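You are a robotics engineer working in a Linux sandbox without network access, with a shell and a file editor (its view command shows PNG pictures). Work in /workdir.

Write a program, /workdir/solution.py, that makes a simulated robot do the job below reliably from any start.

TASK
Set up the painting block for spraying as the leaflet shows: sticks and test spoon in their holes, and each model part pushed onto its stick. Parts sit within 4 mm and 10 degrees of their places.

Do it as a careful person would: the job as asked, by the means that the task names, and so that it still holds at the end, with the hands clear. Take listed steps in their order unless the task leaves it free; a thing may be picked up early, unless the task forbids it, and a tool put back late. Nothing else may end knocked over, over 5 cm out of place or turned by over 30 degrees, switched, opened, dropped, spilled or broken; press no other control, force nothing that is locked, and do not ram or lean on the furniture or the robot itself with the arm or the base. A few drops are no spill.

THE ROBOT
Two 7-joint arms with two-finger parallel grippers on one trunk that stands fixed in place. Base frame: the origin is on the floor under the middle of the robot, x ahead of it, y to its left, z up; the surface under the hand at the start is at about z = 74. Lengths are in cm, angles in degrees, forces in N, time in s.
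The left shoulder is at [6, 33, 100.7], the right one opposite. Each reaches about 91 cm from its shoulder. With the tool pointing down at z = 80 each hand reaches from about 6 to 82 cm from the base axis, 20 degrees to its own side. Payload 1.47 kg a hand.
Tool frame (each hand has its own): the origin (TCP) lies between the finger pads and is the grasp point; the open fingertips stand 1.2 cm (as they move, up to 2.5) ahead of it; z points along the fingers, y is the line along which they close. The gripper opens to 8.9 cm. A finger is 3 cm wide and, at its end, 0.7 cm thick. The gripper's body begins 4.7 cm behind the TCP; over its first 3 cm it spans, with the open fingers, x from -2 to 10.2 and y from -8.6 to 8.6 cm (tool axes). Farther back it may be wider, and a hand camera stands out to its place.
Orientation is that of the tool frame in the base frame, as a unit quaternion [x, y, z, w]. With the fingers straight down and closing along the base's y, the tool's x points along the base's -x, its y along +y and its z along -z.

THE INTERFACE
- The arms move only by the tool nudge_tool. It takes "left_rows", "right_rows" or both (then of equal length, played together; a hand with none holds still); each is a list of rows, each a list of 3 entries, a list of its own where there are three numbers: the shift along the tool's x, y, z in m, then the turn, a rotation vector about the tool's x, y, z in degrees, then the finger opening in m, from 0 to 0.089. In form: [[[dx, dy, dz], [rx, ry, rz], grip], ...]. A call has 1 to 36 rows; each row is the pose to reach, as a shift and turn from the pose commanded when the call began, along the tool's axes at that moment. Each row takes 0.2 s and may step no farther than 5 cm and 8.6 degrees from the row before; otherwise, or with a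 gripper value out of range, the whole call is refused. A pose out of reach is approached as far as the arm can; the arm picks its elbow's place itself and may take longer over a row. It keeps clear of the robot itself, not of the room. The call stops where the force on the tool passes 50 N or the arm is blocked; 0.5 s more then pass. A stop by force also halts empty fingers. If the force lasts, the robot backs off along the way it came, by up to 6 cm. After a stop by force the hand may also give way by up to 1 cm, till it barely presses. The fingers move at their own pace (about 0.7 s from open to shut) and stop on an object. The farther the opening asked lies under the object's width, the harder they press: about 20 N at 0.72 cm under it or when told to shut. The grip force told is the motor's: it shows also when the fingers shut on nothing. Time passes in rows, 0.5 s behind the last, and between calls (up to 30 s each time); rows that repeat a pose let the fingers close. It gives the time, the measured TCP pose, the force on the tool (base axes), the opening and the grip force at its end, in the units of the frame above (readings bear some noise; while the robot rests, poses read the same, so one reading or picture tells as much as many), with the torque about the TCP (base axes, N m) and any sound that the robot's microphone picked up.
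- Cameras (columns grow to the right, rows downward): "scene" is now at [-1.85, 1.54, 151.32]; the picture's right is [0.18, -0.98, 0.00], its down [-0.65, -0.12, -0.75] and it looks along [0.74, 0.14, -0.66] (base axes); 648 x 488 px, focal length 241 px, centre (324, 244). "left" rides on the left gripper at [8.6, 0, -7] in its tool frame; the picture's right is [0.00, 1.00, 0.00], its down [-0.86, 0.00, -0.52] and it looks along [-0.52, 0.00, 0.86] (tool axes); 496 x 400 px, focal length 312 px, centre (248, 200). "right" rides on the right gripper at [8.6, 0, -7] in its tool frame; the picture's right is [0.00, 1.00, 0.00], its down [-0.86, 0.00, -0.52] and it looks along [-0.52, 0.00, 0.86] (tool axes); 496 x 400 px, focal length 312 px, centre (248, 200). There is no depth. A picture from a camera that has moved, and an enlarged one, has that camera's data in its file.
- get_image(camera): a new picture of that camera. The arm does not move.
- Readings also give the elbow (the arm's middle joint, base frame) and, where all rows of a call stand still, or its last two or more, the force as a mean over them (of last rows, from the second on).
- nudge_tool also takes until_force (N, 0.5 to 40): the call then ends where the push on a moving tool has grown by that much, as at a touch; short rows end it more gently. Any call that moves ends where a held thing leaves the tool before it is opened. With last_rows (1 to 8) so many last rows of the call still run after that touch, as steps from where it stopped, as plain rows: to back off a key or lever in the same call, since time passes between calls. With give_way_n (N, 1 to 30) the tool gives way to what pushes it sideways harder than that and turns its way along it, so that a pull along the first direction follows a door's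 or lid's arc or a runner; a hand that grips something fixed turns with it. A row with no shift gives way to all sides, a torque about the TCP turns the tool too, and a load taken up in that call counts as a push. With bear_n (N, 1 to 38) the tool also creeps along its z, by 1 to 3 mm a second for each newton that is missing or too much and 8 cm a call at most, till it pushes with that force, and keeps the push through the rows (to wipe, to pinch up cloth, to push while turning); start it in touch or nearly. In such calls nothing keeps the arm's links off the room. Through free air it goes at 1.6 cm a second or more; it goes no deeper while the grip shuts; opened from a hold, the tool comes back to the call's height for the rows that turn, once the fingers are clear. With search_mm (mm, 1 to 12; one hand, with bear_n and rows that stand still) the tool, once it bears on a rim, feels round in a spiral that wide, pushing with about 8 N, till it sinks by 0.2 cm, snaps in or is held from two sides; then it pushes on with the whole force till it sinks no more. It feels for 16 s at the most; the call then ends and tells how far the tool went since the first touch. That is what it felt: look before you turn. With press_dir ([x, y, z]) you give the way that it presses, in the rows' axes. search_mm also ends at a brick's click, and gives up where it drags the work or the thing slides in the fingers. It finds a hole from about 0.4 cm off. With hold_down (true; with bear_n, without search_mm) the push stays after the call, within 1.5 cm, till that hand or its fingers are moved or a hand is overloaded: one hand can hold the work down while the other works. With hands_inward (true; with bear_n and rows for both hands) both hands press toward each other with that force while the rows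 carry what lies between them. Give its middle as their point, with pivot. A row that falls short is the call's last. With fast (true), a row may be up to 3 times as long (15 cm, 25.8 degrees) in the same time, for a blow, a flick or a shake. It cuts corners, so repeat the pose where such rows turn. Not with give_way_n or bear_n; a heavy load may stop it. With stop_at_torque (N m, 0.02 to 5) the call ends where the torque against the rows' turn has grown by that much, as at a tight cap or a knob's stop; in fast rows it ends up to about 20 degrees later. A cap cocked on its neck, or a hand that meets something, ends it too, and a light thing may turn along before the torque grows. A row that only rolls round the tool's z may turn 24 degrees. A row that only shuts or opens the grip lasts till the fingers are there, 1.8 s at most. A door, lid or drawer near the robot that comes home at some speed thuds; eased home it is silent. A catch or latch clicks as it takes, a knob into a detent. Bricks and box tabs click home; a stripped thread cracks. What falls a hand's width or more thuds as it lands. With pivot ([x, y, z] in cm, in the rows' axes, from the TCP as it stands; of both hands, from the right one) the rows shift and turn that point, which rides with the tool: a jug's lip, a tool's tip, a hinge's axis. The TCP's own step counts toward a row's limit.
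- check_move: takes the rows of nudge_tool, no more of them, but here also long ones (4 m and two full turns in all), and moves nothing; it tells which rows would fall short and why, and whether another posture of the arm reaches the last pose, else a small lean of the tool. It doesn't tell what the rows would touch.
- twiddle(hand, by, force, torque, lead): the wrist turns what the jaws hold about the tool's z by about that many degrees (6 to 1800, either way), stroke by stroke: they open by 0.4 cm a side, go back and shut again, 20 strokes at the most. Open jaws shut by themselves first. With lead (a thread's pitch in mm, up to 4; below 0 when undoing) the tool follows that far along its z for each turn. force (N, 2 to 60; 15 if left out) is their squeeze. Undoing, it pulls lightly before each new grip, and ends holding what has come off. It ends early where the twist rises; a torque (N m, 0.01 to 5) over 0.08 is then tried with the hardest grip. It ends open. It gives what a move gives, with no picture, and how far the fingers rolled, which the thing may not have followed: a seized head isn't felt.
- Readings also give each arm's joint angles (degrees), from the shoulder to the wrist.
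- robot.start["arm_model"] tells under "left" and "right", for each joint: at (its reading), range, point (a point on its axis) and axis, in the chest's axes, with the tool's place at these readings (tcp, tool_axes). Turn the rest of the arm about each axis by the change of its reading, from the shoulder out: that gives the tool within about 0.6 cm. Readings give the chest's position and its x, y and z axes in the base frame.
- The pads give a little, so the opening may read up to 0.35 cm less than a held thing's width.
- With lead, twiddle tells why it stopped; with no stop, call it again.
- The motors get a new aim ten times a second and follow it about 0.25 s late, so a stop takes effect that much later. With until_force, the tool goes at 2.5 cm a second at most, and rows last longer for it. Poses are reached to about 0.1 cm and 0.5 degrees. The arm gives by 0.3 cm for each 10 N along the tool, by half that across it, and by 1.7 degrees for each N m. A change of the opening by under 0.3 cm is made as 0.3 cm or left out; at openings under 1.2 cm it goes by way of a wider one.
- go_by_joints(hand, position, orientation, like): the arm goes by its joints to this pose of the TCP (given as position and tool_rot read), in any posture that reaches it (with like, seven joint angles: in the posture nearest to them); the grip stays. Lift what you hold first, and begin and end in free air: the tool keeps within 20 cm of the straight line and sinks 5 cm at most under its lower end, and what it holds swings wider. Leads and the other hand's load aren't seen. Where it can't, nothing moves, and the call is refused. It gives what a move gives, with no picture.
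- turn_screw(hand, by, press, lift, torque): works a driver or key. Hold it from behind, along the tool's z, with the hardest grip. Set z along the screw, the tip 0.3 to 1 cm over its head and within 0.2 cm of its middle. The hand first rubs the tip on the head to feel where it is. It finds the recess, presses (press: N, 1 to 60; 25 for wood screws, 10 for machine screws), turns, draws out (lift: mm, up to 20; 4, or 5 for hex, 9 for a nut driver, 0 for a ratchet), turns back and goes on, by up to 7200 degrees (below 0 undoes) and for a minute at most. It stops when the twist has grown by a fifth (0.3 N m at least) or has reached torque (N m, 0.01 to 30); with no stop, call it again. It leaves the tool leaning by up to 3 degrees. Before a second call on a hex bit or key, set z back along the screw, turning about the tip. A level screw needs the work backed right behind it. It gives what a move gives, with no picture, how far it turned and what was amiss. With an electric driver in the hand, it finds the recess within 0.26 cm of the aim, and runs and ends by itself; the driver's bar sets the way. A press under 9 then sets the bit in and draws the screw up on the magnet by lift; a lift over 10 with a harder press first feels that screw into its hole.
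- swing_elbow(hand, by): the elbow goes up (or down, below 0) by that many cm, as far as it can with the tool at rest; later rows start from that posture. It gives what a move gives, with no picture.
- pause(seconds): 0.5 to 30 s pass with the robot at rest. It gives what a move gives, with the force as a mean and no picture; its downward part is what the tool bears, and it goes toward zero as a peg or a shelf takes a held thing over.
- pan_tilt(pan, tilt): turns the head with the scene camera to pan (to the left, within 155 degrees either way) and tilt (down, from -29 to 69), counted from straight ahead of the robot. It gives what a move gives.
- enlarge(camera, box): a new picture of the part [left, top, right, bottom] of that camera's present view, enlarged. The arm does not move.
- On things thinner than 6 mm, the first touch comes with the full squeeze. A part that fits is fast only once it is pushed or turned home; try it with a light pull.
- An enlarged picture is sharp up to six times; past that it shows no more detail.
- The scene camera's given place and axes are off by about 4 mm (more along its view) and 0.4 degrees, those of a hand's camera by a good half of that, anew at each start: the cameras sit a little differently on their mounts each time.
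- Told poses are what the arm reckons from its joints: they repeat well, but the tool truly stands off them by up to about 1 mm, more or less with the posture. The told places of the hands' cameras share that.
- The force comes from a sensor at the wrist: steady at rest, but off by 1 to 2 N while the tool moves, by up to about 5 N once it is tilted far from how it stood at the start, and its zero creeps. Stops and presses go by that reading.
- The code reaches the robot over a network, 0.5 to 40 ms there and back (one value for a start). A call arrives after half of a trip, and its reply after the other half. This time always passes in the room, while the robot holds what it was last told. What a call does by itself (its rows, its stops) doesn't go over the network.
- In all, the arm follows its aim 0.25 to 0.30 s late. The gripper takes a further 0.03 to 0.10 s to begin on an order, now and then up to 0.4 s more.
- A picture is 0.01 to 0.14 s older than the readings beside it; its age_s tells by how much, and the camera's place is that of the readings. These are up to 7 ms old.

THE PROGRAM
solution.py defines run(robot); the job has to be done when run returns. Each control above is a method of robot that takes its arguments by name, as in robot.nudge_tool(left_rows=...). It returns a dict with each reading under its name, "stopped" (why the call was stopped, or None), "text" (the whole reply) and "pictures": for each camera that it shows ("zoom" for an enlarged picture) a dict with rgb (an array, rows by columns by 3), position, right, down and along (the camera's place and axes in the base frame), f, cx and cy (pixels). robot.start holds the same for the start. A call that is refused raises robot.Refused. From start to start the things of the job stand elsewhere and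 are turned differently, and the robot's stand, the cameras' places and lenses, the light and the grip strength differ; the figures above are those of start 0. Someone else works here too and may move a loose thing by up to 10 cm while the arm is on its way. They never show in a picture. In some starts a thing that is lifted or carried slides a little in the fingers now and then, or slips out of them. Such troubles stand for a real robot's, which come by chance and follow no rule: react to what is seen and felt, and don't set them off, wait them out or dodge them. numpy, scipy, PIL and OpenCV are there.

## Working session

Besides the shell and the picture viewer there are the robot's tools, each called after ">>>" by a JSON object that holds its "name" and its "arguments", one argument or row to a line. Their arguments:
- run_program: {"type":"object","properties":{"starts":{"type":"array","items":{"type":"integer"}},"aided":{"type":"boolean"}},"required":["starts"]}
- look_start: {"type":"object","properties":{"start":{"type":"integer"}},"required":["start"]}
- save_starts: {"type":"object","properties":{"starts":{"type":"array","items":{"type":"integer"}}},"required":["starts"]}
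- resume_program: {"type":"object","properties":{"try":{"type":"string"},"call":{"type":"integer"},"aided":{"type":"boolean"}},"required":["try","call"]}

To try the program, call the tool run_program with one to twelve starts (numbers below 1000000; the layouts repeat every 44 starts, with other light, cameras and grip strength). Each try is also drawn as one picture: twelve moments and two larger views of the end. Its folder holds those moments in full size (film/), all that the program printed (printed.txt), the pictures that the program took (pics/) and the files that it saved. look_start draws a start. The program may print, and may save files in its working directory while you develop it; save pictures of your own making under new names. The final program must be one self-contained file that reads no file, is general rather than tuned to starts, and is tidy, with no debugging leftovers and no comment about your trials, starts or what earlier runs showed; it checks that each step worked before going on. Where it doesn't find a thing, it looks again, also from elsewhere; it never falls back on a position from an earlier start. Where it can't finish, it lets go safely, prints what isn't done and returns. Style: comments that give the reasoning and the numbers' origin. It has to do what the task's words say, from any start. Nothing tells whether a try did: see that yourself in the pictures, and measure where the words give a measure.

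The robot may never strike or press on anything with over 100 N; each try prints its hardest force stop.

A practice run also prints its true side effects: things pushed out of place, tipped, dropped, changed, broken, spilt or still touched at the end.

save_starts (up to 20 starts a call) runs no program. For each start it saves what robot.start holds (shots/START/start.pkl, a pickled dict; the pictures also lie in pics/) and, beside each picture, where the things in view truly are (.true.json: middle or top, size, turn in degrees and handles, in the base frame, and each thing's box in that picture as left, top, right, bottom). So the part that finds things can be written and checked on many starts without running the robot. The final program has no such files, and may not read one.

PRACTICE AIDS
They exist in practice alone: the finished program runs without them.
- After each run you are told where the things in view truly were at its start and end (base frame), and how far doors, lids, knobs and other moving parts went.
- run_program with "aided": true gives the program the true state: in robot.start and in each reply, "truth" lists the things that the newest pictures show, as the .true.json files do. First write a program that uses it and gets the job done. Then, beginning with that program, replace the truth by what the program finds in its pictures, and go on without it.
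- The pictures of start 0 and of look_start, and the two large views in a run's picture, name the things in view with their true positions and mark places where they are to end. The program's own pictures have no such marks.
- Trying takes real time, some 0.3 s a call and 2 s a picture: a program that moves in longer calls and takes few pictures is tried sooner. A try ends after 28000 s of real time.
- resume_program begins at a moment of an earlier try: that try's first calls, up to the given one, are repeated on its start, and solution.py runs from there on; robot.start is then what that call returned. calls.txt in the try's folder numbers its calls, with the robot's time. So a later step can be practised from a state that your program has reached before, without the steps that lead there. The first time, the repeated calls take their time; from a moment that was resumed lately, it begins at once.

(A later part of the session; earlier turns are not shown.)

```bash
                placing[able] += tool_costs(arm, goals, held[able], hold.width + RELEASE_SLACK, obstacles)
            else:
                picking[able] = np.dstack([tool_costs(arm, sources, held[able], hold.width + slack, obstacles) + extra
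                                           for slack, extra in PICK_SLACKS])
        totals = picking + (cost + placing.min(1))[:, None, None]
        for i, (thing, own) in enumerate(zip(things, np.split(totals, len(things), 1))):
            if own.min() < min(limit, plans[i].cost):
                grip, source, slack = np.unravel_index(own.argmin(), own.shape)
                pick, place = np.array([alike(thing)[source], goals[placing[grip].argmin()]]) @ inverse(held[grip])
                plans[i] = Plan(own.min(), arm, thing, hold, min(hold.width + PICK_SLACKS[slack][0], WIDE), pick, place)
        limit = min(limit, totals.min() + 2 * (len(things) > 1))
    return plans
''')
sub('src/60_plan.py',"STEEPEST = 58","TILTS = (-56, -48, -40, -32, -26, -20, -15, -10, -5, 0, 5, 10, 16, 24, 32, 40)  # below 0 raises the camera\nSTEEPEST = 58")
sub('src/10_shapes.py',"PAD_HALF, PAD_CORNER, PAD_THICK, TIP = 1.6, .4, .7, 2.5","PAD_HALF, PAD_CORNER, PAD_THICK, TIP, PALM = 1.6, .4, .7, 2.5, -4.7","(-8, -4.7)","(-8, PALM)")
E
python3 a.py
python3 - <<'E'
s=open('/workdir/dev/src/70_bench.py').read()
i=s.index('class Bench:')
head=s[:i]
head=head.replace('''        return apply(self.pose, self.kind.height / 2 * Z)
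''','''        return apply(self.pose, self.kind.height / 2 * Z)

    def bulk(self):
        return apply(self.pose, self.kind.solids[0].middle)
''').replace('''

def make_block''','''
    def miss(self):
        """How far its thing is off, as a share of the 4 mm and 10 degrees that the task allows."""
        if not self.thing or self.thing.kind is not self.kind:
            return np.inf
        off = inverse(self.ideal()) @ self.thing.pose
        angle = length(rotvec(off)) if self.kind.keyed else lean_of(off)
        return max(length(self.thing.middle() - Thing(self.kind, self.ideal()).middle()) / .4, angle / 10)


def make_block''').replace('''    def move(self, pose):''','''    def heights(self, points):
        """Its height over the table under each of the points."""
        own = apply(inverse(self.pose), points)
        return self.top * np.all(np.abs(own[..., :2]) < self.solids[1].points[:, :2].max(0), axis=-1)

    def move(self, pose):''')
open('/workdir/dev/src/70_bench.py','w').write(head+'''class Bench:
    """What is where, and the looks that keep that up to date."""

    def __init__(self, robot):
        self.robot = robot
        self.arms = [Arm(robot, 'right'), Arm(robot, 'left')]
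        self.fixtures = self.block, self.stand = make_block(), make_stand()
        self.slots = self.stand.slots + self.block.slots
        self.things = [slot.thing for slot in self.stand.slots]
        self.head_mount = np.eye(4)
        self.mat = self.leaflet = None
        self.vain_searches = Counter()

    def slot_of(self, thing):
        return next((slot for slot in self.slots if slot.thing is thing), None)

    def open_slots(self, kind):
        """The empty slots that a kind of thing would go into, whether it belongs there or not."""
        return [slot for slot in self.slots if not slot.thing and (slot.stick() if kind in PARTS else not slot.under)]

    def slot_at(self, kind, pose):
        return next((slot for slot in self.open_slots(kind)
                     if stands(pose) and length(origin(slot.ideal()) - origin(pose)) < slot.depth), None)

    def loose(self):
        return [thing for thing in self.things if not self.slot_of(thing)]

    def unplaced(self, kind):
        placed = [slot.thing for slot in self.block.slots if slot.kind is kind]
        return [thing for thing in self.things if thing.kind is kind and thing not in placed and stands(thing.pose)]

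    def missing(self, kind):
        return sum(slot.kind is kind for slot in self.block.slots) - sum(thing.kind is kind for thing in self.things)

    def take_out(self, thing):
        if self.slot_of(thing):
            self.slot_of(thing).thing = None

    def forget(self, thing):
        self.take_out(thing)
        self.things.remove(thing)

    def bodies(self, *without):
        without += tuple(arm.load for arm in self.arms)
        return ([(fixture.solids[:2], fixture.pose) for fixture in self.fixtures if fixture not in without]
                + [(thing.kind.solids, thing.pose) for thing in self.things if thing not in without])

    def screens(self, *without):
        return self.bodies(*without) + [(LEAFLET, self.leaflet)]

    def obstacles(self, *without):
        return columns(self.bodies(*without) + [leaflet_steps(self.leaflet)] + neighbouring_work(self.mat))

    def obstacles_to_come(self):
        return columns([(slot.kind.solids, slot.ideal()) for slot in self.block.slots if not slot.thing])

    def surface(self):
        """A grid over all that a thing may lie on, from the bench's edge to the neighbouring work."""
        points = grid(self.mat[0] + np.array([-21, 34]), self.mat[1] + np.array([-37, 40]))
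        return points + sum(fixture.heights(points) for fixture in self.fixtures)[..., None] * Z

    def free_spots(self, thing):
        """Places on the mat with room round them; first those that both arms reach with ease."""
        cells = np.mgrid[-13:11, -26:25].reshape(2, -1).T
        points = self.mat + np.pad(cells, ((0, 0), (0, 1)))
        obstacles = np.array(self.obstacles(thing) + self.obstacles_to_come())
        gaps = beside(points[:, None], obstacles.T)
        room = (gaps - np.minimum(obstacles[:, 6] - TABLE, 14) / 4).min(1)
        worth = np.minimum(room, 6.5) - length(points - HANDY) / 10
        worth[gaps.min(1) < thing.kind.size / 2 + 1] = -np.inf
        spots = []
        while np.isfinite(worth.max()) and len(spots) < 4:
            spots.append(points[worth.argmax()])
            worth[length(points - spots[-1]) < 7] = -np.inf
        return spots

    def take_turn(self, arm):
        """One arm works at a time."""
        for other in self.arms:
            if other is not arm:
                other.park(self.obstacles())

    # Looking round

    def head_view(self, whole=None, point=None, span=None):
        return take_picture(self.robot, 'scene', self.head_mount, whole, point, span)

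    def mat_view(self):
        self.take_turn(None)
        return self.head_view(self.head_view(), self.mat + 2 * X + 2 * Z, 62)

    def observer(self, point):
        """The arm that can look at a point from more sides."""
        return max(self.arms, key=lambda arm: len(arm.viewpoints(point, VIEWING, self.obstacles())[0]))

    def tour(self, arm, point, stops=3, distances=VIEWING):
        """Takes the open hand to viewpoints that differ in place and turn, and yields at each."""
        self.take_turn(arm)
        poses, cost = arm.viewpoints(point, distances, self.obstacles())
        eyes = origin(poses @ HAND_CAMERA)
        cost += 12 * covered(point, eyes, self.screens(*self.fixtures))
        arm.opening = WIDE
        for _ in range(min(stops, len(poses))):
            best = cost.argmin()
            arm.travel(poses[best], self.obstacles())
            yield
            cost += 6 * ramp(length(rotvec(inverse(poses[best]) @ poses)), 120, 0)
            cost += 6 * ramp(length(eyes - eyes[best]), 20, 0)

    def find_fixtures(self):
        """Finds mat, leaflet, block and stand with the head camera; returns the view of the mat."""
        for pan, tilt in ((10, 50), (25, 42), (-5, 56)):
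            self.robot.pan_tilt(pan=pan, tilt=tilt)
            whole = self.head_view()
            mat = find_mat(whole)
            if mat is None:
                continue
            close = self.head_view(whole, mat + 2 * X + 2 * Z, 62)
            (block_score, block), (stand_score, stand) = find_block(close, mat), find_stand(close, mat)
            if min(block_score, stand_score) > SEEN:
                self.mat, self.leaflet = mat, find_leaflet(whole, mat)
                self.block.move(block)
                self.stand.move(stand)
                return close
        raise Trouble('the block and the stand of sticks are not to be seen')

    def calibrate(self, arm):
        """Looks at the block with the hand turned three ways, to learn how its camera really sits."""
        shots = [(arm.look([]), arm.pose) for _ in self.tour(arm, origin(self.block.pose) + BLOCK_TOP * Z)]
        if not shots:
            raise Trouble(f'the {arm.side} hand cannot get a look at the block')
        correction, block = find_mount(shots, self.block.pose)
        arm.mount = arm.mount @ correction
        self.block.move(block)

    def prepare(self):
        """Learns the cameras' errors and where everything stands."""
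        for arm in self.arms:
            arm.park()
        close = self.find_fixtures()
        as_seen = self.block.pose
        for arm in self.arms:
            self.calibrate(arm)
        # The hands have found the block to a mm, and that shows how far off the head camera is.
        first = np.append(close.axes @ (origin(as_seen) - origin(self.block.pose)), np.zeros(3))
        scenes = [(close, BLOCK, lambda state: as_told(close, state) @ self.block.pose)]
        self.head_mount = self.head_mount @ inverse(motion(adjust(scenes, first, (.4, .4, .8, .4, .4, .4), .5)))
        self.take_turn(None)
        view = self.find_fixtures().behind(self.screens())
        spots = [spot for spot in odd_spots(view, self.surface()) if spot[2] < TABLE + 1]
        found = [(value, Thing(kind, pose)) for kind in PARTS
                 for value, pose in find_loose(view, spots, kind, kind.stances[:1])]
        for value, thing in sorted(found, key=lambda item: -item[0]):
            if value > .55 and self.missing(thing.kind) and self.is_new(thing):
                self.things.append(thing)

    def is_new(self, thing):
        return all(length(thing.bulk() - other.bulk()) > 2 * other.kind.solids[0].points[:, 1].max() - .3
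                   for other in self.things)

    def survey(self):
        """Checks with the head camera that the fixtures and the loose things are where they were."""
        view = self.mat_view()
        for fixture in self.fixtures:
            value, pose = refind(view.behind(self.screens(fixture)), fixture.solids, fixture.pose, 1)
            if value < SEEN:
                _, pose = search(view, fixture.solids, fixture.pose @ turn(Z, np.arange(-45, 46, 3)), 11, detail=5)
                value, pose = refind(view, fixture.solids, pose, 1)
            if value > SEEN:
                fixture.move(pose)
        for thing in self.loose():
            if not self.measure([view], thing):
                self.forget(thing)

    def overviews(self):
        """The head's view of the bench, then a hand's of each sixth of it."""
        yield self.mat_view()
        for x, y in ((12, 0), (12, 23), (-10, 23), (-10, 0), (-10, -22), (14, -22)):
            point = self.mat + [x, y, 0]
            arm = self.observer(point)
            for _ in self.tour(arm, point, 1, VIEWING[1:]):
                yield arm.look([])

    def seek(self):
        """Looks everywhere for whatever is missing."""
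        def wanted():
            return [kind for kind in KINDS if self.missing(kind) and self.vain_searches[kind] < 2]

        views, tried = self.overviews(), []
        while wanted():
            view = next(views, None)
            if view is None:
                return self.vain_searches.update(wanted())
            view = view.behind(self.screens())
            spots = odd_spots(view, self.surface())
            for kind in wanted():
                places = spots + [origin(slot.ideal()) for slot in self.open_slots(kind)]
                patience = self.missing(kind) + 1
                for value, pose in find_loose(view, places, kind, kind.flat_stances):
                    guess = Thing(kind, pose)
                    fresh = all(length(guess.bulk() - other.bulk()) > 3 for other in tried if other.kind is kind)
                    if value > SEEN and patience and self.missing(kind) and fresh and self.is_new(guess):
                        tried.append(guess)
                        patience -= 1
                        self.examine(guess)

    # Looking closely

    def examine(self, guess):
        """Finds out from three sides whether a thing is about where it is guessed to be, and how it lies."""
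        kind, point = guess.kind, guess.bulk()
        arm = self.observer(point)
        views = [arm.look(self.screens(), point, kind.size + 9) for _ in self.tour(arm, point)]
        if len(views) < 3:
            return
        thing = Thing(kind, find_fallen(views, kind, point))
        if np.median([score(view, kind.solids, thing.pose) for view in views]) > SEEN and self.is_new(thing):
            self.things.append(thing)
            slot = self.slot_at(kind, thing.pose)
            if slot:
                slot.thing = thing
            for level in () if slot else TABLE + np.array([0, STAND_TOP, BLOCK_TOP]):
                if abs(kind.lowest(thing.pose) - level) < .5:
                    thing.pose = kind.settled(thing.pose, level)

    def check_fixture(self, arm, fixture):
        """Measures a fixture in the arm's present posture, so that the arm's own error drops out."""
        plain = arm.look([])
        view = plain.behind(self.screens(fixture))
        level = shift((TABLE - fixture.pose[2, 3]) * Z) @ fixture.pose
        value, pose = refind(view, fixture.solids, level, .8)
        if value > SEEN:
            fixture.move(pose)
        elif in_sight(outline(view, fixture.solids, level)) > .9:
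            raise Trouble(f'the {fixture.name} is no longer where it was')
        return plain

    def check_hole(self, arm, slot):
        fixture = slot.fixture
        view = arm.look(self.screens(fixture), apply(fixture.pose, slot.marks[0].middle), 6)
        pose = fit([view], slot.marks, fixture.pose, (.08, .08, 0, 0, 0, 0), reach=.2)
        if score(view, slot.marks, pose) > SEEN:
            fixture.move(pose)

    def measure(self, views, thing, reach=.6):
        """Refines a thing's pose; returns False if the pictures show that it isn't there."""
        kind, slot = thing.kind, self.slot_of(thing)
        views = [view.behind(self.screens(thing)) for view in views]
        yaws = (-12, -6, 0, 6, 12) if kind.keyed else (0,)
        rise = .05 if len(views) == 1 else .4  # one picture can't tell a rise from a lean
        if slot is None:
            _, pose = refind(views[0], kind.solids, thing.pose, reach)
        elif slot.under is None:
            leans = [(0, 0, 0, a, b, yaw) for a in np.arange(-3, 3.1, .75) for b in np.arange(-3, 3.1, .75)
                     for yaw in yaws if np.hypot(a, b) < 7 / slot.depth]
            prior = upright(*origin(slot.ideal()), yaw_of(thing.pose))
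            pose = best_fit(views, kind.solids, prior, (.06, .06, rise, 1.5, 1.5, 8), slot.pivot(), leans)
        else:
            prior = upright(*origin(slot.ideal()), yaw_of(thing.pose))
            moves = [(x, y, 0, 0, 0, yaw) for x in (-.25, 0, .25) for y in (-.25, 0, .25) for yaw in yaws]
            pose = best_fit(views, kind.solids, prior, (.3, .3, rise, 3, 3, 15), shift(origin(prior) + Z), moves)
        sight = sum(in_sight(outline(view, kind.solids, pose)) for view in views)
        seen = sum(score(view, kind.solids, pose) for view in views) > .33 * max(sight, 1)
        if seen:
            thing.pose = pose
        return seen or sight < .8

    def locate(self, arm, thing, reach=.6):
        """Measures a thing with the hand camera from where the hand is."""
        if not self.measure([arm.look([], thing.middle(), thing.kind.size + 2 * reach + 1)], thing, reach):
            self.forget(thing)
            raise Trouble(f'the {thing.kind.name} is not where it should be')

    def check_grip(self, arm, *earlier):
        """Measures how the held thing sits in the fingers, which leave it free to slide and turn only
        in the plane of their pads. An earlier picture, with another background, keeps the edges of
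        the background from passing for the thing's own. Returns the new picture."""
        kind, pose = arm.load.kind, arm.pose @ arm.grip
        view = arm.look(self.screens(), apply(pose, kind.height / 2 * Z), kind.size + 2)
        del view.hiding[1]  # the load itself
        views = [view] + [old.moved(view.pose @ inverse(old.pose)) for old in earlier]
        # In the shade of the fingers white and grey say nothing.
        solids = [Solid(solid.points, None if solid.tone in ('white', 'grey') else solid.tone) for solid in kind.solids]
        frame = upright(*apply(pose, arm.hold.point), yaw_of(arm.pose @ turn(Z, 90)) - 90)
        # The camera can't tell how low a stick hangs; that is left to the touch.
        drops, pace = ((-1, -.5, 0, .4), 4) if kind in PARTS else ((0,), 1.5)
        near = [(x, 0, 0, 0, a, 0) for x in (-.3, 0, .3) for a in (-3, -1.5, 0, 1.5, 3)]
        far = [(x, 0, z, 0, a, 0) for x in (-.7, -.35, 0, .35, .7) for z in drops for a in np.arange(-12, 13, pace)]
        kept = best_fit(views, solids, pose, (.15, .06, .05, .6, 2, 2), frame, near)
        slid = best_fit(views, solids, pose, (.3, .06, .05 + np.std(drops) / 2, .6, 6, 2), frame, far)
        if evidence(views, solids, slid) > evidence(views, solids, kept) + .05:
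            kept = slid
        arm.grip = inverse(arm.pose) @ kept
        return view

    def go_over(self, arm, pose, solids, target, hiding):
        """Goes over the work near a pose, to where the hand camera sees most of a target."""
        across = pose[:3, 1] * [1, 1, 0]
        steps = np.array([a * across + b * np.cross(across, Z) for a in (0, -5, 5, -8, 8) for b in (0, -4, 4)])
        poses = shift(steps) @ arm.overhead(pose)
        seen = np.array([outline(arm.camera(pose, hiding), solids, target).seen for pose in poses])
        cost = arm.effort(poses, arm.width, self.obstacles()) / 30 + length(steps) / 60 - seen
        arm.travel(poses[cost.argmin()], self.obstacles())

    def inspect(self):
        """Measures from three sides how everything sits on the block."""
        point = origin(self.block.pose) + 8 * Z
        arm = self.observer(point)
        views = [self.check_fixture(arm, self.block).moved(inverse(self.block.pose)) for _ in self.tour(arm, point)]
        views = [view.moved(self.block.pose) for view in views]
        topped = [slot.under for slot in self.block.slots if slot.thing]
        for slot in self.block.slots:
            if slot.thing and slot not in topped and not self.measure(views, slot.thing):
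                self.forget(slot.thing)
''')
E
sed -i 's/^HANDY = np.array(\[50, 0, TABLE\]).*/&\nVIEWING = (29, 38)  # distances at which a hand camera takes in the block, and a sixth of the bench/' src/70_bench.py
cat > src/80_job.py <<'E'


# ------------------------------------------------------------------- the job

AWKWARD = 9  # a plan that costs more leaves under 4 mm of room, or has the arm near a limit
DETOUR = 4  # what setting a thing down and taking it anew counts for
WELL_WITHIN = .75  # the share of the task's tolerance that may be used up; the rest is for measuring
# Where to try after meeting a rim: (toward the camera, sideways). Holes catch from 1.7 mm off.
PROBES = ((0, 0), (0, 0), (.2, 0), (-.2, 0), (0, .2), (0, -.2))


class Job(Bench):

    def __init__(self, robot):
        super().__init__(robot)
        self.upset = False  # whether something has gone wrong since the bench was last in order

    # Handling

    def grasp(self, plan):
        arm, thing, kind, slot = plan.arm, plan.thing, plan.thing.kind, self.slot_of(plan.thing)
        tool = inverse(thing.pose) @ plan.pick

        def confirm(reach):
            self.locate(arm, thing, reach)
            if length(origin(thing.pose @ tool) - origin(plan.pick)) > 1:
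                raise Trouble(f'the {kind.name} is not quite where it was')

        self.take_turn(arm)
        arm.opening = plan.opening
        self.go_over(arm, plan.pick, kind.solids, thing.pose, self.screens(thing))
        if slot:
            self.check_fixture(arm, slot.fixture)
        confirm(1.6)
        arm.reach(arm.overhead(thing.pose @ tool))
        overlap = apply(thing.pose, kind.points)[:, 2].max() - apply(plan.pick, arm.outer_points())[:, 2].min()
        arm.reach(shift((max(overlap, 2.2) + 1) * Z) @ thing.pose @ tool, 2.5)
        confirm(.6)
        target = thing.pose @ tool
        arm.line(target, .4, until_force=6)
        if length(origin(arm.pose) - origin(target)) > .35:
            arm.give_up(target, f'the fingers stopped short of the {kind.name}')
        arm.set_fingers(0)
        width = arm.width
        if abs(width - plan.hold.width) > PADS_GIVE:
            arm.set_fingers(plan.opening)
            self.forget(thing)
            arm.give_up(target, f'the fingers closed to {width} cm instead of on the {kind.name}')
        arm.load, arm.hold, arm.grip = thing, plan.hold, inverse(arm.pose) @ thing.pose
        self.take_out(thing)

    def carry(self, plan):
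        out = plan.thing.pose[:3, 2] if self.slot_of(plan.thing) else Z
        self.grasp(plan)
        plan.arm.reach(shift(STRAIGHT_LIFT * out) @ plan.arm.pose, 1.0)
        self.deliver(plan.arm, plan.place)

    def deliver(self, arm, place):
        slot = self.slot_at(arm.load.kind, place @ arm.grip)
        if slot:
            self.mount(arm, place, slot)
        else:
            self.set_down(arm, place)

    @staticmethod
    def aim(arm, place, goal, height=0.0):
        """The tool pose like `place` that has the held thing `height` over a goal pose."""
        spin = 0 if arm.load.kind.keyed else yaw_of(inverse(goal) @ place @ arm.grip)
        return shift(height * Z) @ goal @ turn(Z, spin) @ inverse(arm.grip)

    def mount(self, arm, place, slot):
        """Brings the held thing into its hole or onto its stick. Thing and target are measured
        by the same camera just before, so that its errors cancel."""
        name, stick, across = arm.load.kind.name, slot.stick(), place[:3, 1] * [1, 1, 0]

        def tool(height):
            return self.aim(arm, place, slot.goal(), height)

        for forth, aside in PROBES:
            target = (stick.kind.solids, stick.pose) if stick else (slot.marks, slot.fixture.pose)
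            self.go_over(arm, tool(0), *target, self.screens(stick))
            self.check_fixture(arm, slot.fixture)
            if stick:
                self.locate(arm, stick)
            from_above = self.check_grip(arm)
            if np.isinf(arm.effort(tool(0)[None], arm.hold.width + RELEASE_SLACK, self.obstacles(stick), 0)):
                raise Trouble(f'as the {name} now sits in the fingers, they have no room')
            arm.reach(arm.overhead(tool(0)))
            arm.reach(tool(slot.depth + 1), 2.0)
            if stick:
                self.locate(arm, stick)
            else:
                self.check_hole(arm, slot)
            self.check_grip(arm, from_above)
            probe = shift(forth * np.cross(Z, across) + aside * across)
            arm.reach(probe @ tool(slot.depth + .7), .3)
            arm.line(probe @ tool(-.8), .15, until_force=5)
            short = arm.pose[2, 3] - tool(0)[2, 3]
            if short < slot.depth / 2:
                return self.seat(arm, slot, probe)
            # The rim's height is known, so the touch tells how low the thing hangs in the fingers.
            arm.grip = inverse(arm.pose) @ shift((slot.depth - short) * Z) @ arm.pose @ arm.grip
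            arm.reach(shift(STRAIGHT_LIFT * Z) @ arm.pose, 1.0)
        arm.give_up(place, f'the {name} stops on the rim')

    def seat(self, arm, slot, probe=np.eye(4)):
        """Pushes the held thing home. A stick has so much play that its part can lean 4 mm off,
        but it stays upright if it is left so."""
        home = probe @ self.aim(arm, arm.pose, slot.ideal())
        arm.line(shift((arm.pose[2, 3] - home[2, 3]) * Z) @ home, .1, until_force=6)
        if arm.pose[2, 3] - home[2, 3] > .15:
            arm.line(shift(-.8 * Z) @ home, .15, until_force=9)
        slot.thing = arm.load
        self.check_release(arm, self.let_go(arm))

    def set_down(self, arm, place):
        """Lowers the held thing until it touches the table."""
        kind, goal = arm.load.kind, place @ arm.grip
        steady = kind in PARTS and stands(arm.load.pose) and stands(goal)
        arm.travel(arm.overhead(place), self.obstacles())
        self.check_grip(arm)
        arm.reach(shift(3.5 * Z) @ goal @ inverse(arm.grip), 2.5)
        arm.line(shift(-.6 * Z) @ goal @ inverse(arm.grip), .25, until_force=4)
        thing = self.let_go(arm)
        if steady:
            thing.pose = upright(*origin(thing.pose)[:2], TABLE, yaw_of(thing.pose))
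            self.check_release(arm, thing)
        else:
            self.forget(thing)
            self.examine(thing)

    @staticmethod
    def let_go(arm):
        thing, arm.load = arm.load, None
        thing.pose = arm.pose @ arm.grip
        arm.set_fingers(arm.hold.width + RELEASE_SLACK)
        arm.reach(shift(STRAIGHT_LIFT * Z) @ arm.pose, 1.0)
        return thing

    def check_release(self, arm, thing):
        self.go_over(arm, arm.pose, thing.kind.solids, thing.pose, self.screens(thing))
        self.locate(arm, thing)

    # Planning

    def cheapest(self, things, goals, limit=np.inf, onward=0, beneath=None):
        """The best plan to bring one of the things to one of the goal poses."""
        best = NO_PLAN
        for thing in things if len(goals) else ():
            plan, = plan_moves(self.arms, [thing], goals, self.obstacles(thing, beneath), min(limit, best.cost), onward)
            best = plan if plan.arm else best
        return best

    def stopovers(self, thing, stance=np.eye(4)):
        """The thing as it could wait in a stance: on the mat or, if it can't stand alone, in a hole."""
        kind = thing.kind
        if kind in PARTS or not stands(stance):
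            spots = self.free_spots(thing)
        else:
            spots = [origin(slot.ideal()) for slot in self.open_slots(kind)
                     if slot.fixture is self.stand or slot.kind is kind]
        yaws = range(0, 360, 360 if kind.on_end(stance) else 30)
        return [Thing(kind, upright(*spot, yaw) @ stance) for spot in spots for yaw in yaws]

    def plan_relay(self, things, goals, limit, stance=np.eye(4), beneath=None):
        """The first of two moves by way of a stopover, with the cost of both."""
        waits = self.stopovers(things[0], stance)
        seconds = waits and plan_moves(self.arms, waits, goals, self.obstacles(things[0], beneath), limit - DETOUR)
        seconds = [plan for plan in seconds if plan.arm]
        onward = [plan.cost + DETOUR for plan in seconds for _ in alike(plan.thing)]
        return self.cheapest(things, all_alike([plan.thing for plan in seconds]), limit, np.array(onward))

    def plan_righting(self, thing):
        """The next move toward standing a fallen thing up. The hand can tip it by about 100 degrees
        at a time; a part that is let go with a small lean rights itself."""
        kind = thing.kind
        goals = all_alike(self.stopovers(thing))[::2]
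        if kind in PARTS:
            goals = np.concatenate([goals @ turn(X if kind.keyed else Y, lean) for lean in (-14, 14)])
        plan = self.cheapest([thing], goals)
        for stance in () if plan.arm else kind.flat_stances[1:]:
            relay = self.plan_relay([thing], goals, plan.cost, stance)
            plan = relay if relay.arm else plan
        hemmed_in = all(length(spot - thing.bulk()) > 5 for spot in self.free_spots(thing))
        for stance in kind.flat_stances[1:] if hemmed_in else ():
            plan = plan if plan.arm else self.cheapest([thing], all_alike(self.stopovers(thing, stance)))
        return plan

    def plan_clearing(self, thing):
        """A move for a part that is on a fixture, or that the things on the block would later wall in."""
        if thing.pose[2, 3] < TABLE + 1:
            later, = plan_moves(self.arms, [thing], alike(thing), self.obstacles(thing) + self.obstacles_to_come())
            if later.cost < AWKWARD or not self.cheapest([thing], alike(thing), later.cost - 5).arm:
                return NO_PLAN
        return self.cheapest([thing], all_alike(self.stopovers(thing)))

    # Steps

    def tidy(self):
        """Finds what is missing, stands up what has fallen, and moves what is in the way."""
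        for _ in range(8):
            self.seek()
            plans = (self.plan_clearing(thing) if stands(thing.pose) else self.plan_righting(thing)
                     for thing in self.loose())
            plan = next((plan for plan in plans if plan.arm), None)
            if not plan:
                break
            self.carry(plan)

    def fill(self, slot):
        """Puts a thing into a slot, if there is one and a way for it."""
        if not self.unplaced(slot.kind):
            self.tidy()
        things, goals, stick = self.unplaced(slot.kind), alike(Thing(slot.kind, slot.goal())), slot.stick()
        if slot.thing or not things or (slot.under and not stick):
            return
        plan = self.cheapest(things, goals, beneath=stick)
        if plan.cost > AWKWARD:
            relay = self.plan_relay(things, goals, plan.cost, beneath=stick)
            if relay.arm:
                self.carry(relay)
                plan = self.cheapest([relay.thing], goals, beneath=stick)
        if plan.arm:
            self.carry(plan)

    def finish(self, slot):
        """Fills a slot and, if need be, takes hold of its thing again to set it straight."""
        if not slot.thing:
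            self.fill(slot)
        for _ in range(2):
            if WELL_WITHIN < slot.miss() < np.inf:
                plan = self.cheapest([slot.thing], alike(slot.thing), beneath=slot.stick())
                if plan.arm:
                    self.grasp(plan)
                    self.seat(plan.arm, slot)

    def put_away(self, arm):
        """Empties a hand at a stopover."""
        if arm.load and not arm.holds():
            self.forget(arm.load)
            arm.load = None
        for stance in arm.load.kind.flat_stances if arm.load else ():
            goals = all_alike(self.stopovers(arm.load, stance))
            cost, = tool_costs(arm, goals, arm.grip[None], arm.hold.width + RELEASE_SLACK, self.obstacles())
            if np.isfinite(cost).any():
                return self.deliver(arm, goals[cost.argmin()] @ inverse(arm.grip))
        if arm.load:
            self.set_down(arm, shift(self.free_spots(arm.load)[0] - apply(arm.pose @ arm.grip, [0, 0, 0])) @ arm.pose)

    def persist(self, step, *arguments):
        """Tries a step a few times, putting the bench in order after each trouble."""
        for _ in range(4):
            try:
                if self.upset:
                    for arm in self.arms:
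                        self.put_away(arm)
                    self.survey()
                    self.upset = False
                    self.tidy()
                return step(*arguments)
            except (Trouble, self.robot.Refused) as trouble:
                print(f'Trouble: {trouble}.')
                self.upset = True

    def work(self):
        self.prepare()
        self.persist(self.tidy)
        for _ in range(3):
            for slot in self.block.slots:
                self.persist(self.finish, slot)
            self.persist(self.inspect)
            if all(slot.miss() <= WELL_WITHIN for slot in self.block.slots):
                break
        self.persist(self.take_turn, None)


def run(robot):
    job = Job(robot)
    try:
        job.work()
    except (Trouble, robot.Refused) as trouble:
        print(f'Giving up: {trouble}.')
    undone = [str(slot) for slot in job.block.slots if slot.miss() > 1]
    print('Not in place: ' + ', '.join(undone) + '.' if undone else 'Everything is in its place.')
E
python3 - <<'E'
import sys; sys.path.insert(0,'/workdir/dev')
from ed import *
sub('src/60_plan.py','''def tool_costs(''','''def all_alike(things):
    return np.reshape([alike(thing) for thing in things], (-1, 4, 4))


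def tool_costs(''',"np.concatenate([alike(thing) for thing in things])","all_alike(things)")
between('t7.py','class Dry','def make','''class Dry(Job):
    def prepare(s): pass
    def seek(s): pass
    def inspect(s,*a): raise StopIteration
    def take_turn(s,arm):
        for a in s.arms: a.parked=a is not arm
    def carry(s,p):
        k=p.thing.kind; s.take_turn(p.arm); pose=p.place@inverse(p.pick)@p.thing.pose; s.take_out(p.thing); slot=s.slot_at(k,pose)
        s.out.append('%s%s%s:%.0f%s%.0f%s'%('' if slot in s.block.slots else 'RELAY-',k.name[:2],str(slot)[-1] if slot else '@%.0f'%lean_of(pose),p.cost,p.arm.side[0],np.degrees(np.arcsin(-p.pick[2,0])),'h%d'%[h is p.hold for h in k.holds].index(True) if p.hold is not k.holds[0] else ''))
        p.thing.pose=upright(*origin(pose),yaw_of(pose)) if stands(pose) else pose
        if not stands(pose) and not k.keyed and not k.on_end(pose): p.thing.pose=pose @ turn(Z, np.degrees(np.arctan2(pose[2, 1], pose[2, 0])))
        if slot: slot.thing=p.thing
''')
E
./build.sh dev/wrap.py; export OMP_NUM_THREADS=1; (timeout 550 python3 t7.py 1 6 7 10 > /tmp/o1 2>&1 &  timeout 550 python3 t7.py 8 11 19 > /tmp/o2 2>&1; wait); cat /tmp/o1 /tmp/o2
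```

```text
1 ta1:0l-10 ta2:0l-0 ta3:0l-0 ta4:0l-0 dr1:2l-26 co1:0l-15 dr2:20r-20h1 te1:1l-0 sh1:1l5 sh2:1l10 sh3:1l5 sh4:1l10 wh1:0l-5 sp1:1l-5 wh2:1l-0 sp2:1l-10 t53
6 ta1:0l-0 ta2:0l-5 ta3:0l-10 ta4:1l-15 dr1:0l-0 co1:0l-5 dr2:14r-56h1 te1:2r-26 sh1:2r-10 sh2:1r-20 sh3:2l-5 sh4:1l-10 wh1:0l-5 sp1:1l-5 wh2:1r-5 sp2:1r-5 t37
7 RELAY-dr@0:9r10h3 ta1:1l-0 ta2:0l-0 ta3:0l-0 ta4:1l10 dr1:0l5 co1:0l5 dr2:1l-5 te1:0l10 sh1:2l-5 sh2:2r-20 sh3:3l10 sh4:1l16 wh1:0l-5 sp1:1l-5 wh2:1l-0 sp2:1r-10 t55
10 RELAY-dr@0:12r24 ta1:1l-5 ta2:0l-10 ta3:0l-15 ta4:1l-20 dr1:0l-5 co1:1l-20 RELAY-dr@0:6r-15 dr2:2l-20 te1:4l-32 sh1:2l-5 sh2:1l-15 sh3:2l-5 sh4:1l-15 wh1:0l-5 sp1:1l-5 wh2:1l-5 sp2:1r-10 t33
8 ta1:1l-15 ta2:0l-10 ta3:0l-5 ta4:0l-0 dr1:1r-0 co1:0r-5 dr2:4r-26 te1:1l-0 sh1:13r-15h2 RELAY-sh1:17l-0 sh2:13r-15h2 sh3:10l-10h2 sh4:2l-10h2 wh1:2r-10 sp1:7r-15 wh2:5r-20 sp2:2l-10 t121
11 ta1:0l-10 ta2:1l-10 ta3:0l-10 ta4:1l-20 dr1:0l-0 co1:1l-15 RELAY-dr@0:15r-40 dr2:3l10 te1:5l-26 sh1:1l5 sh2:1l10 sh3:2l5 sh4:4l-20h2 wh1:0l-0 sp1:3l-32 wh2:2l-20 sp2:9r-56 t43
19 RELAY-dr@0:1l-20 ta1:0l-0 ta2:0l-0 ta3:0l-0 ta4:0l-0 dr1:0l-0 co1:0l-0 dr2:2r-10 te1:1l-0 sh1:2l-5 sh2:1l-15 sh3:2l-5 sh4:1l-10 wh1:0l-5 sp1:1l-5 wh2:1r-0 sp2:10l-48 t36
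```

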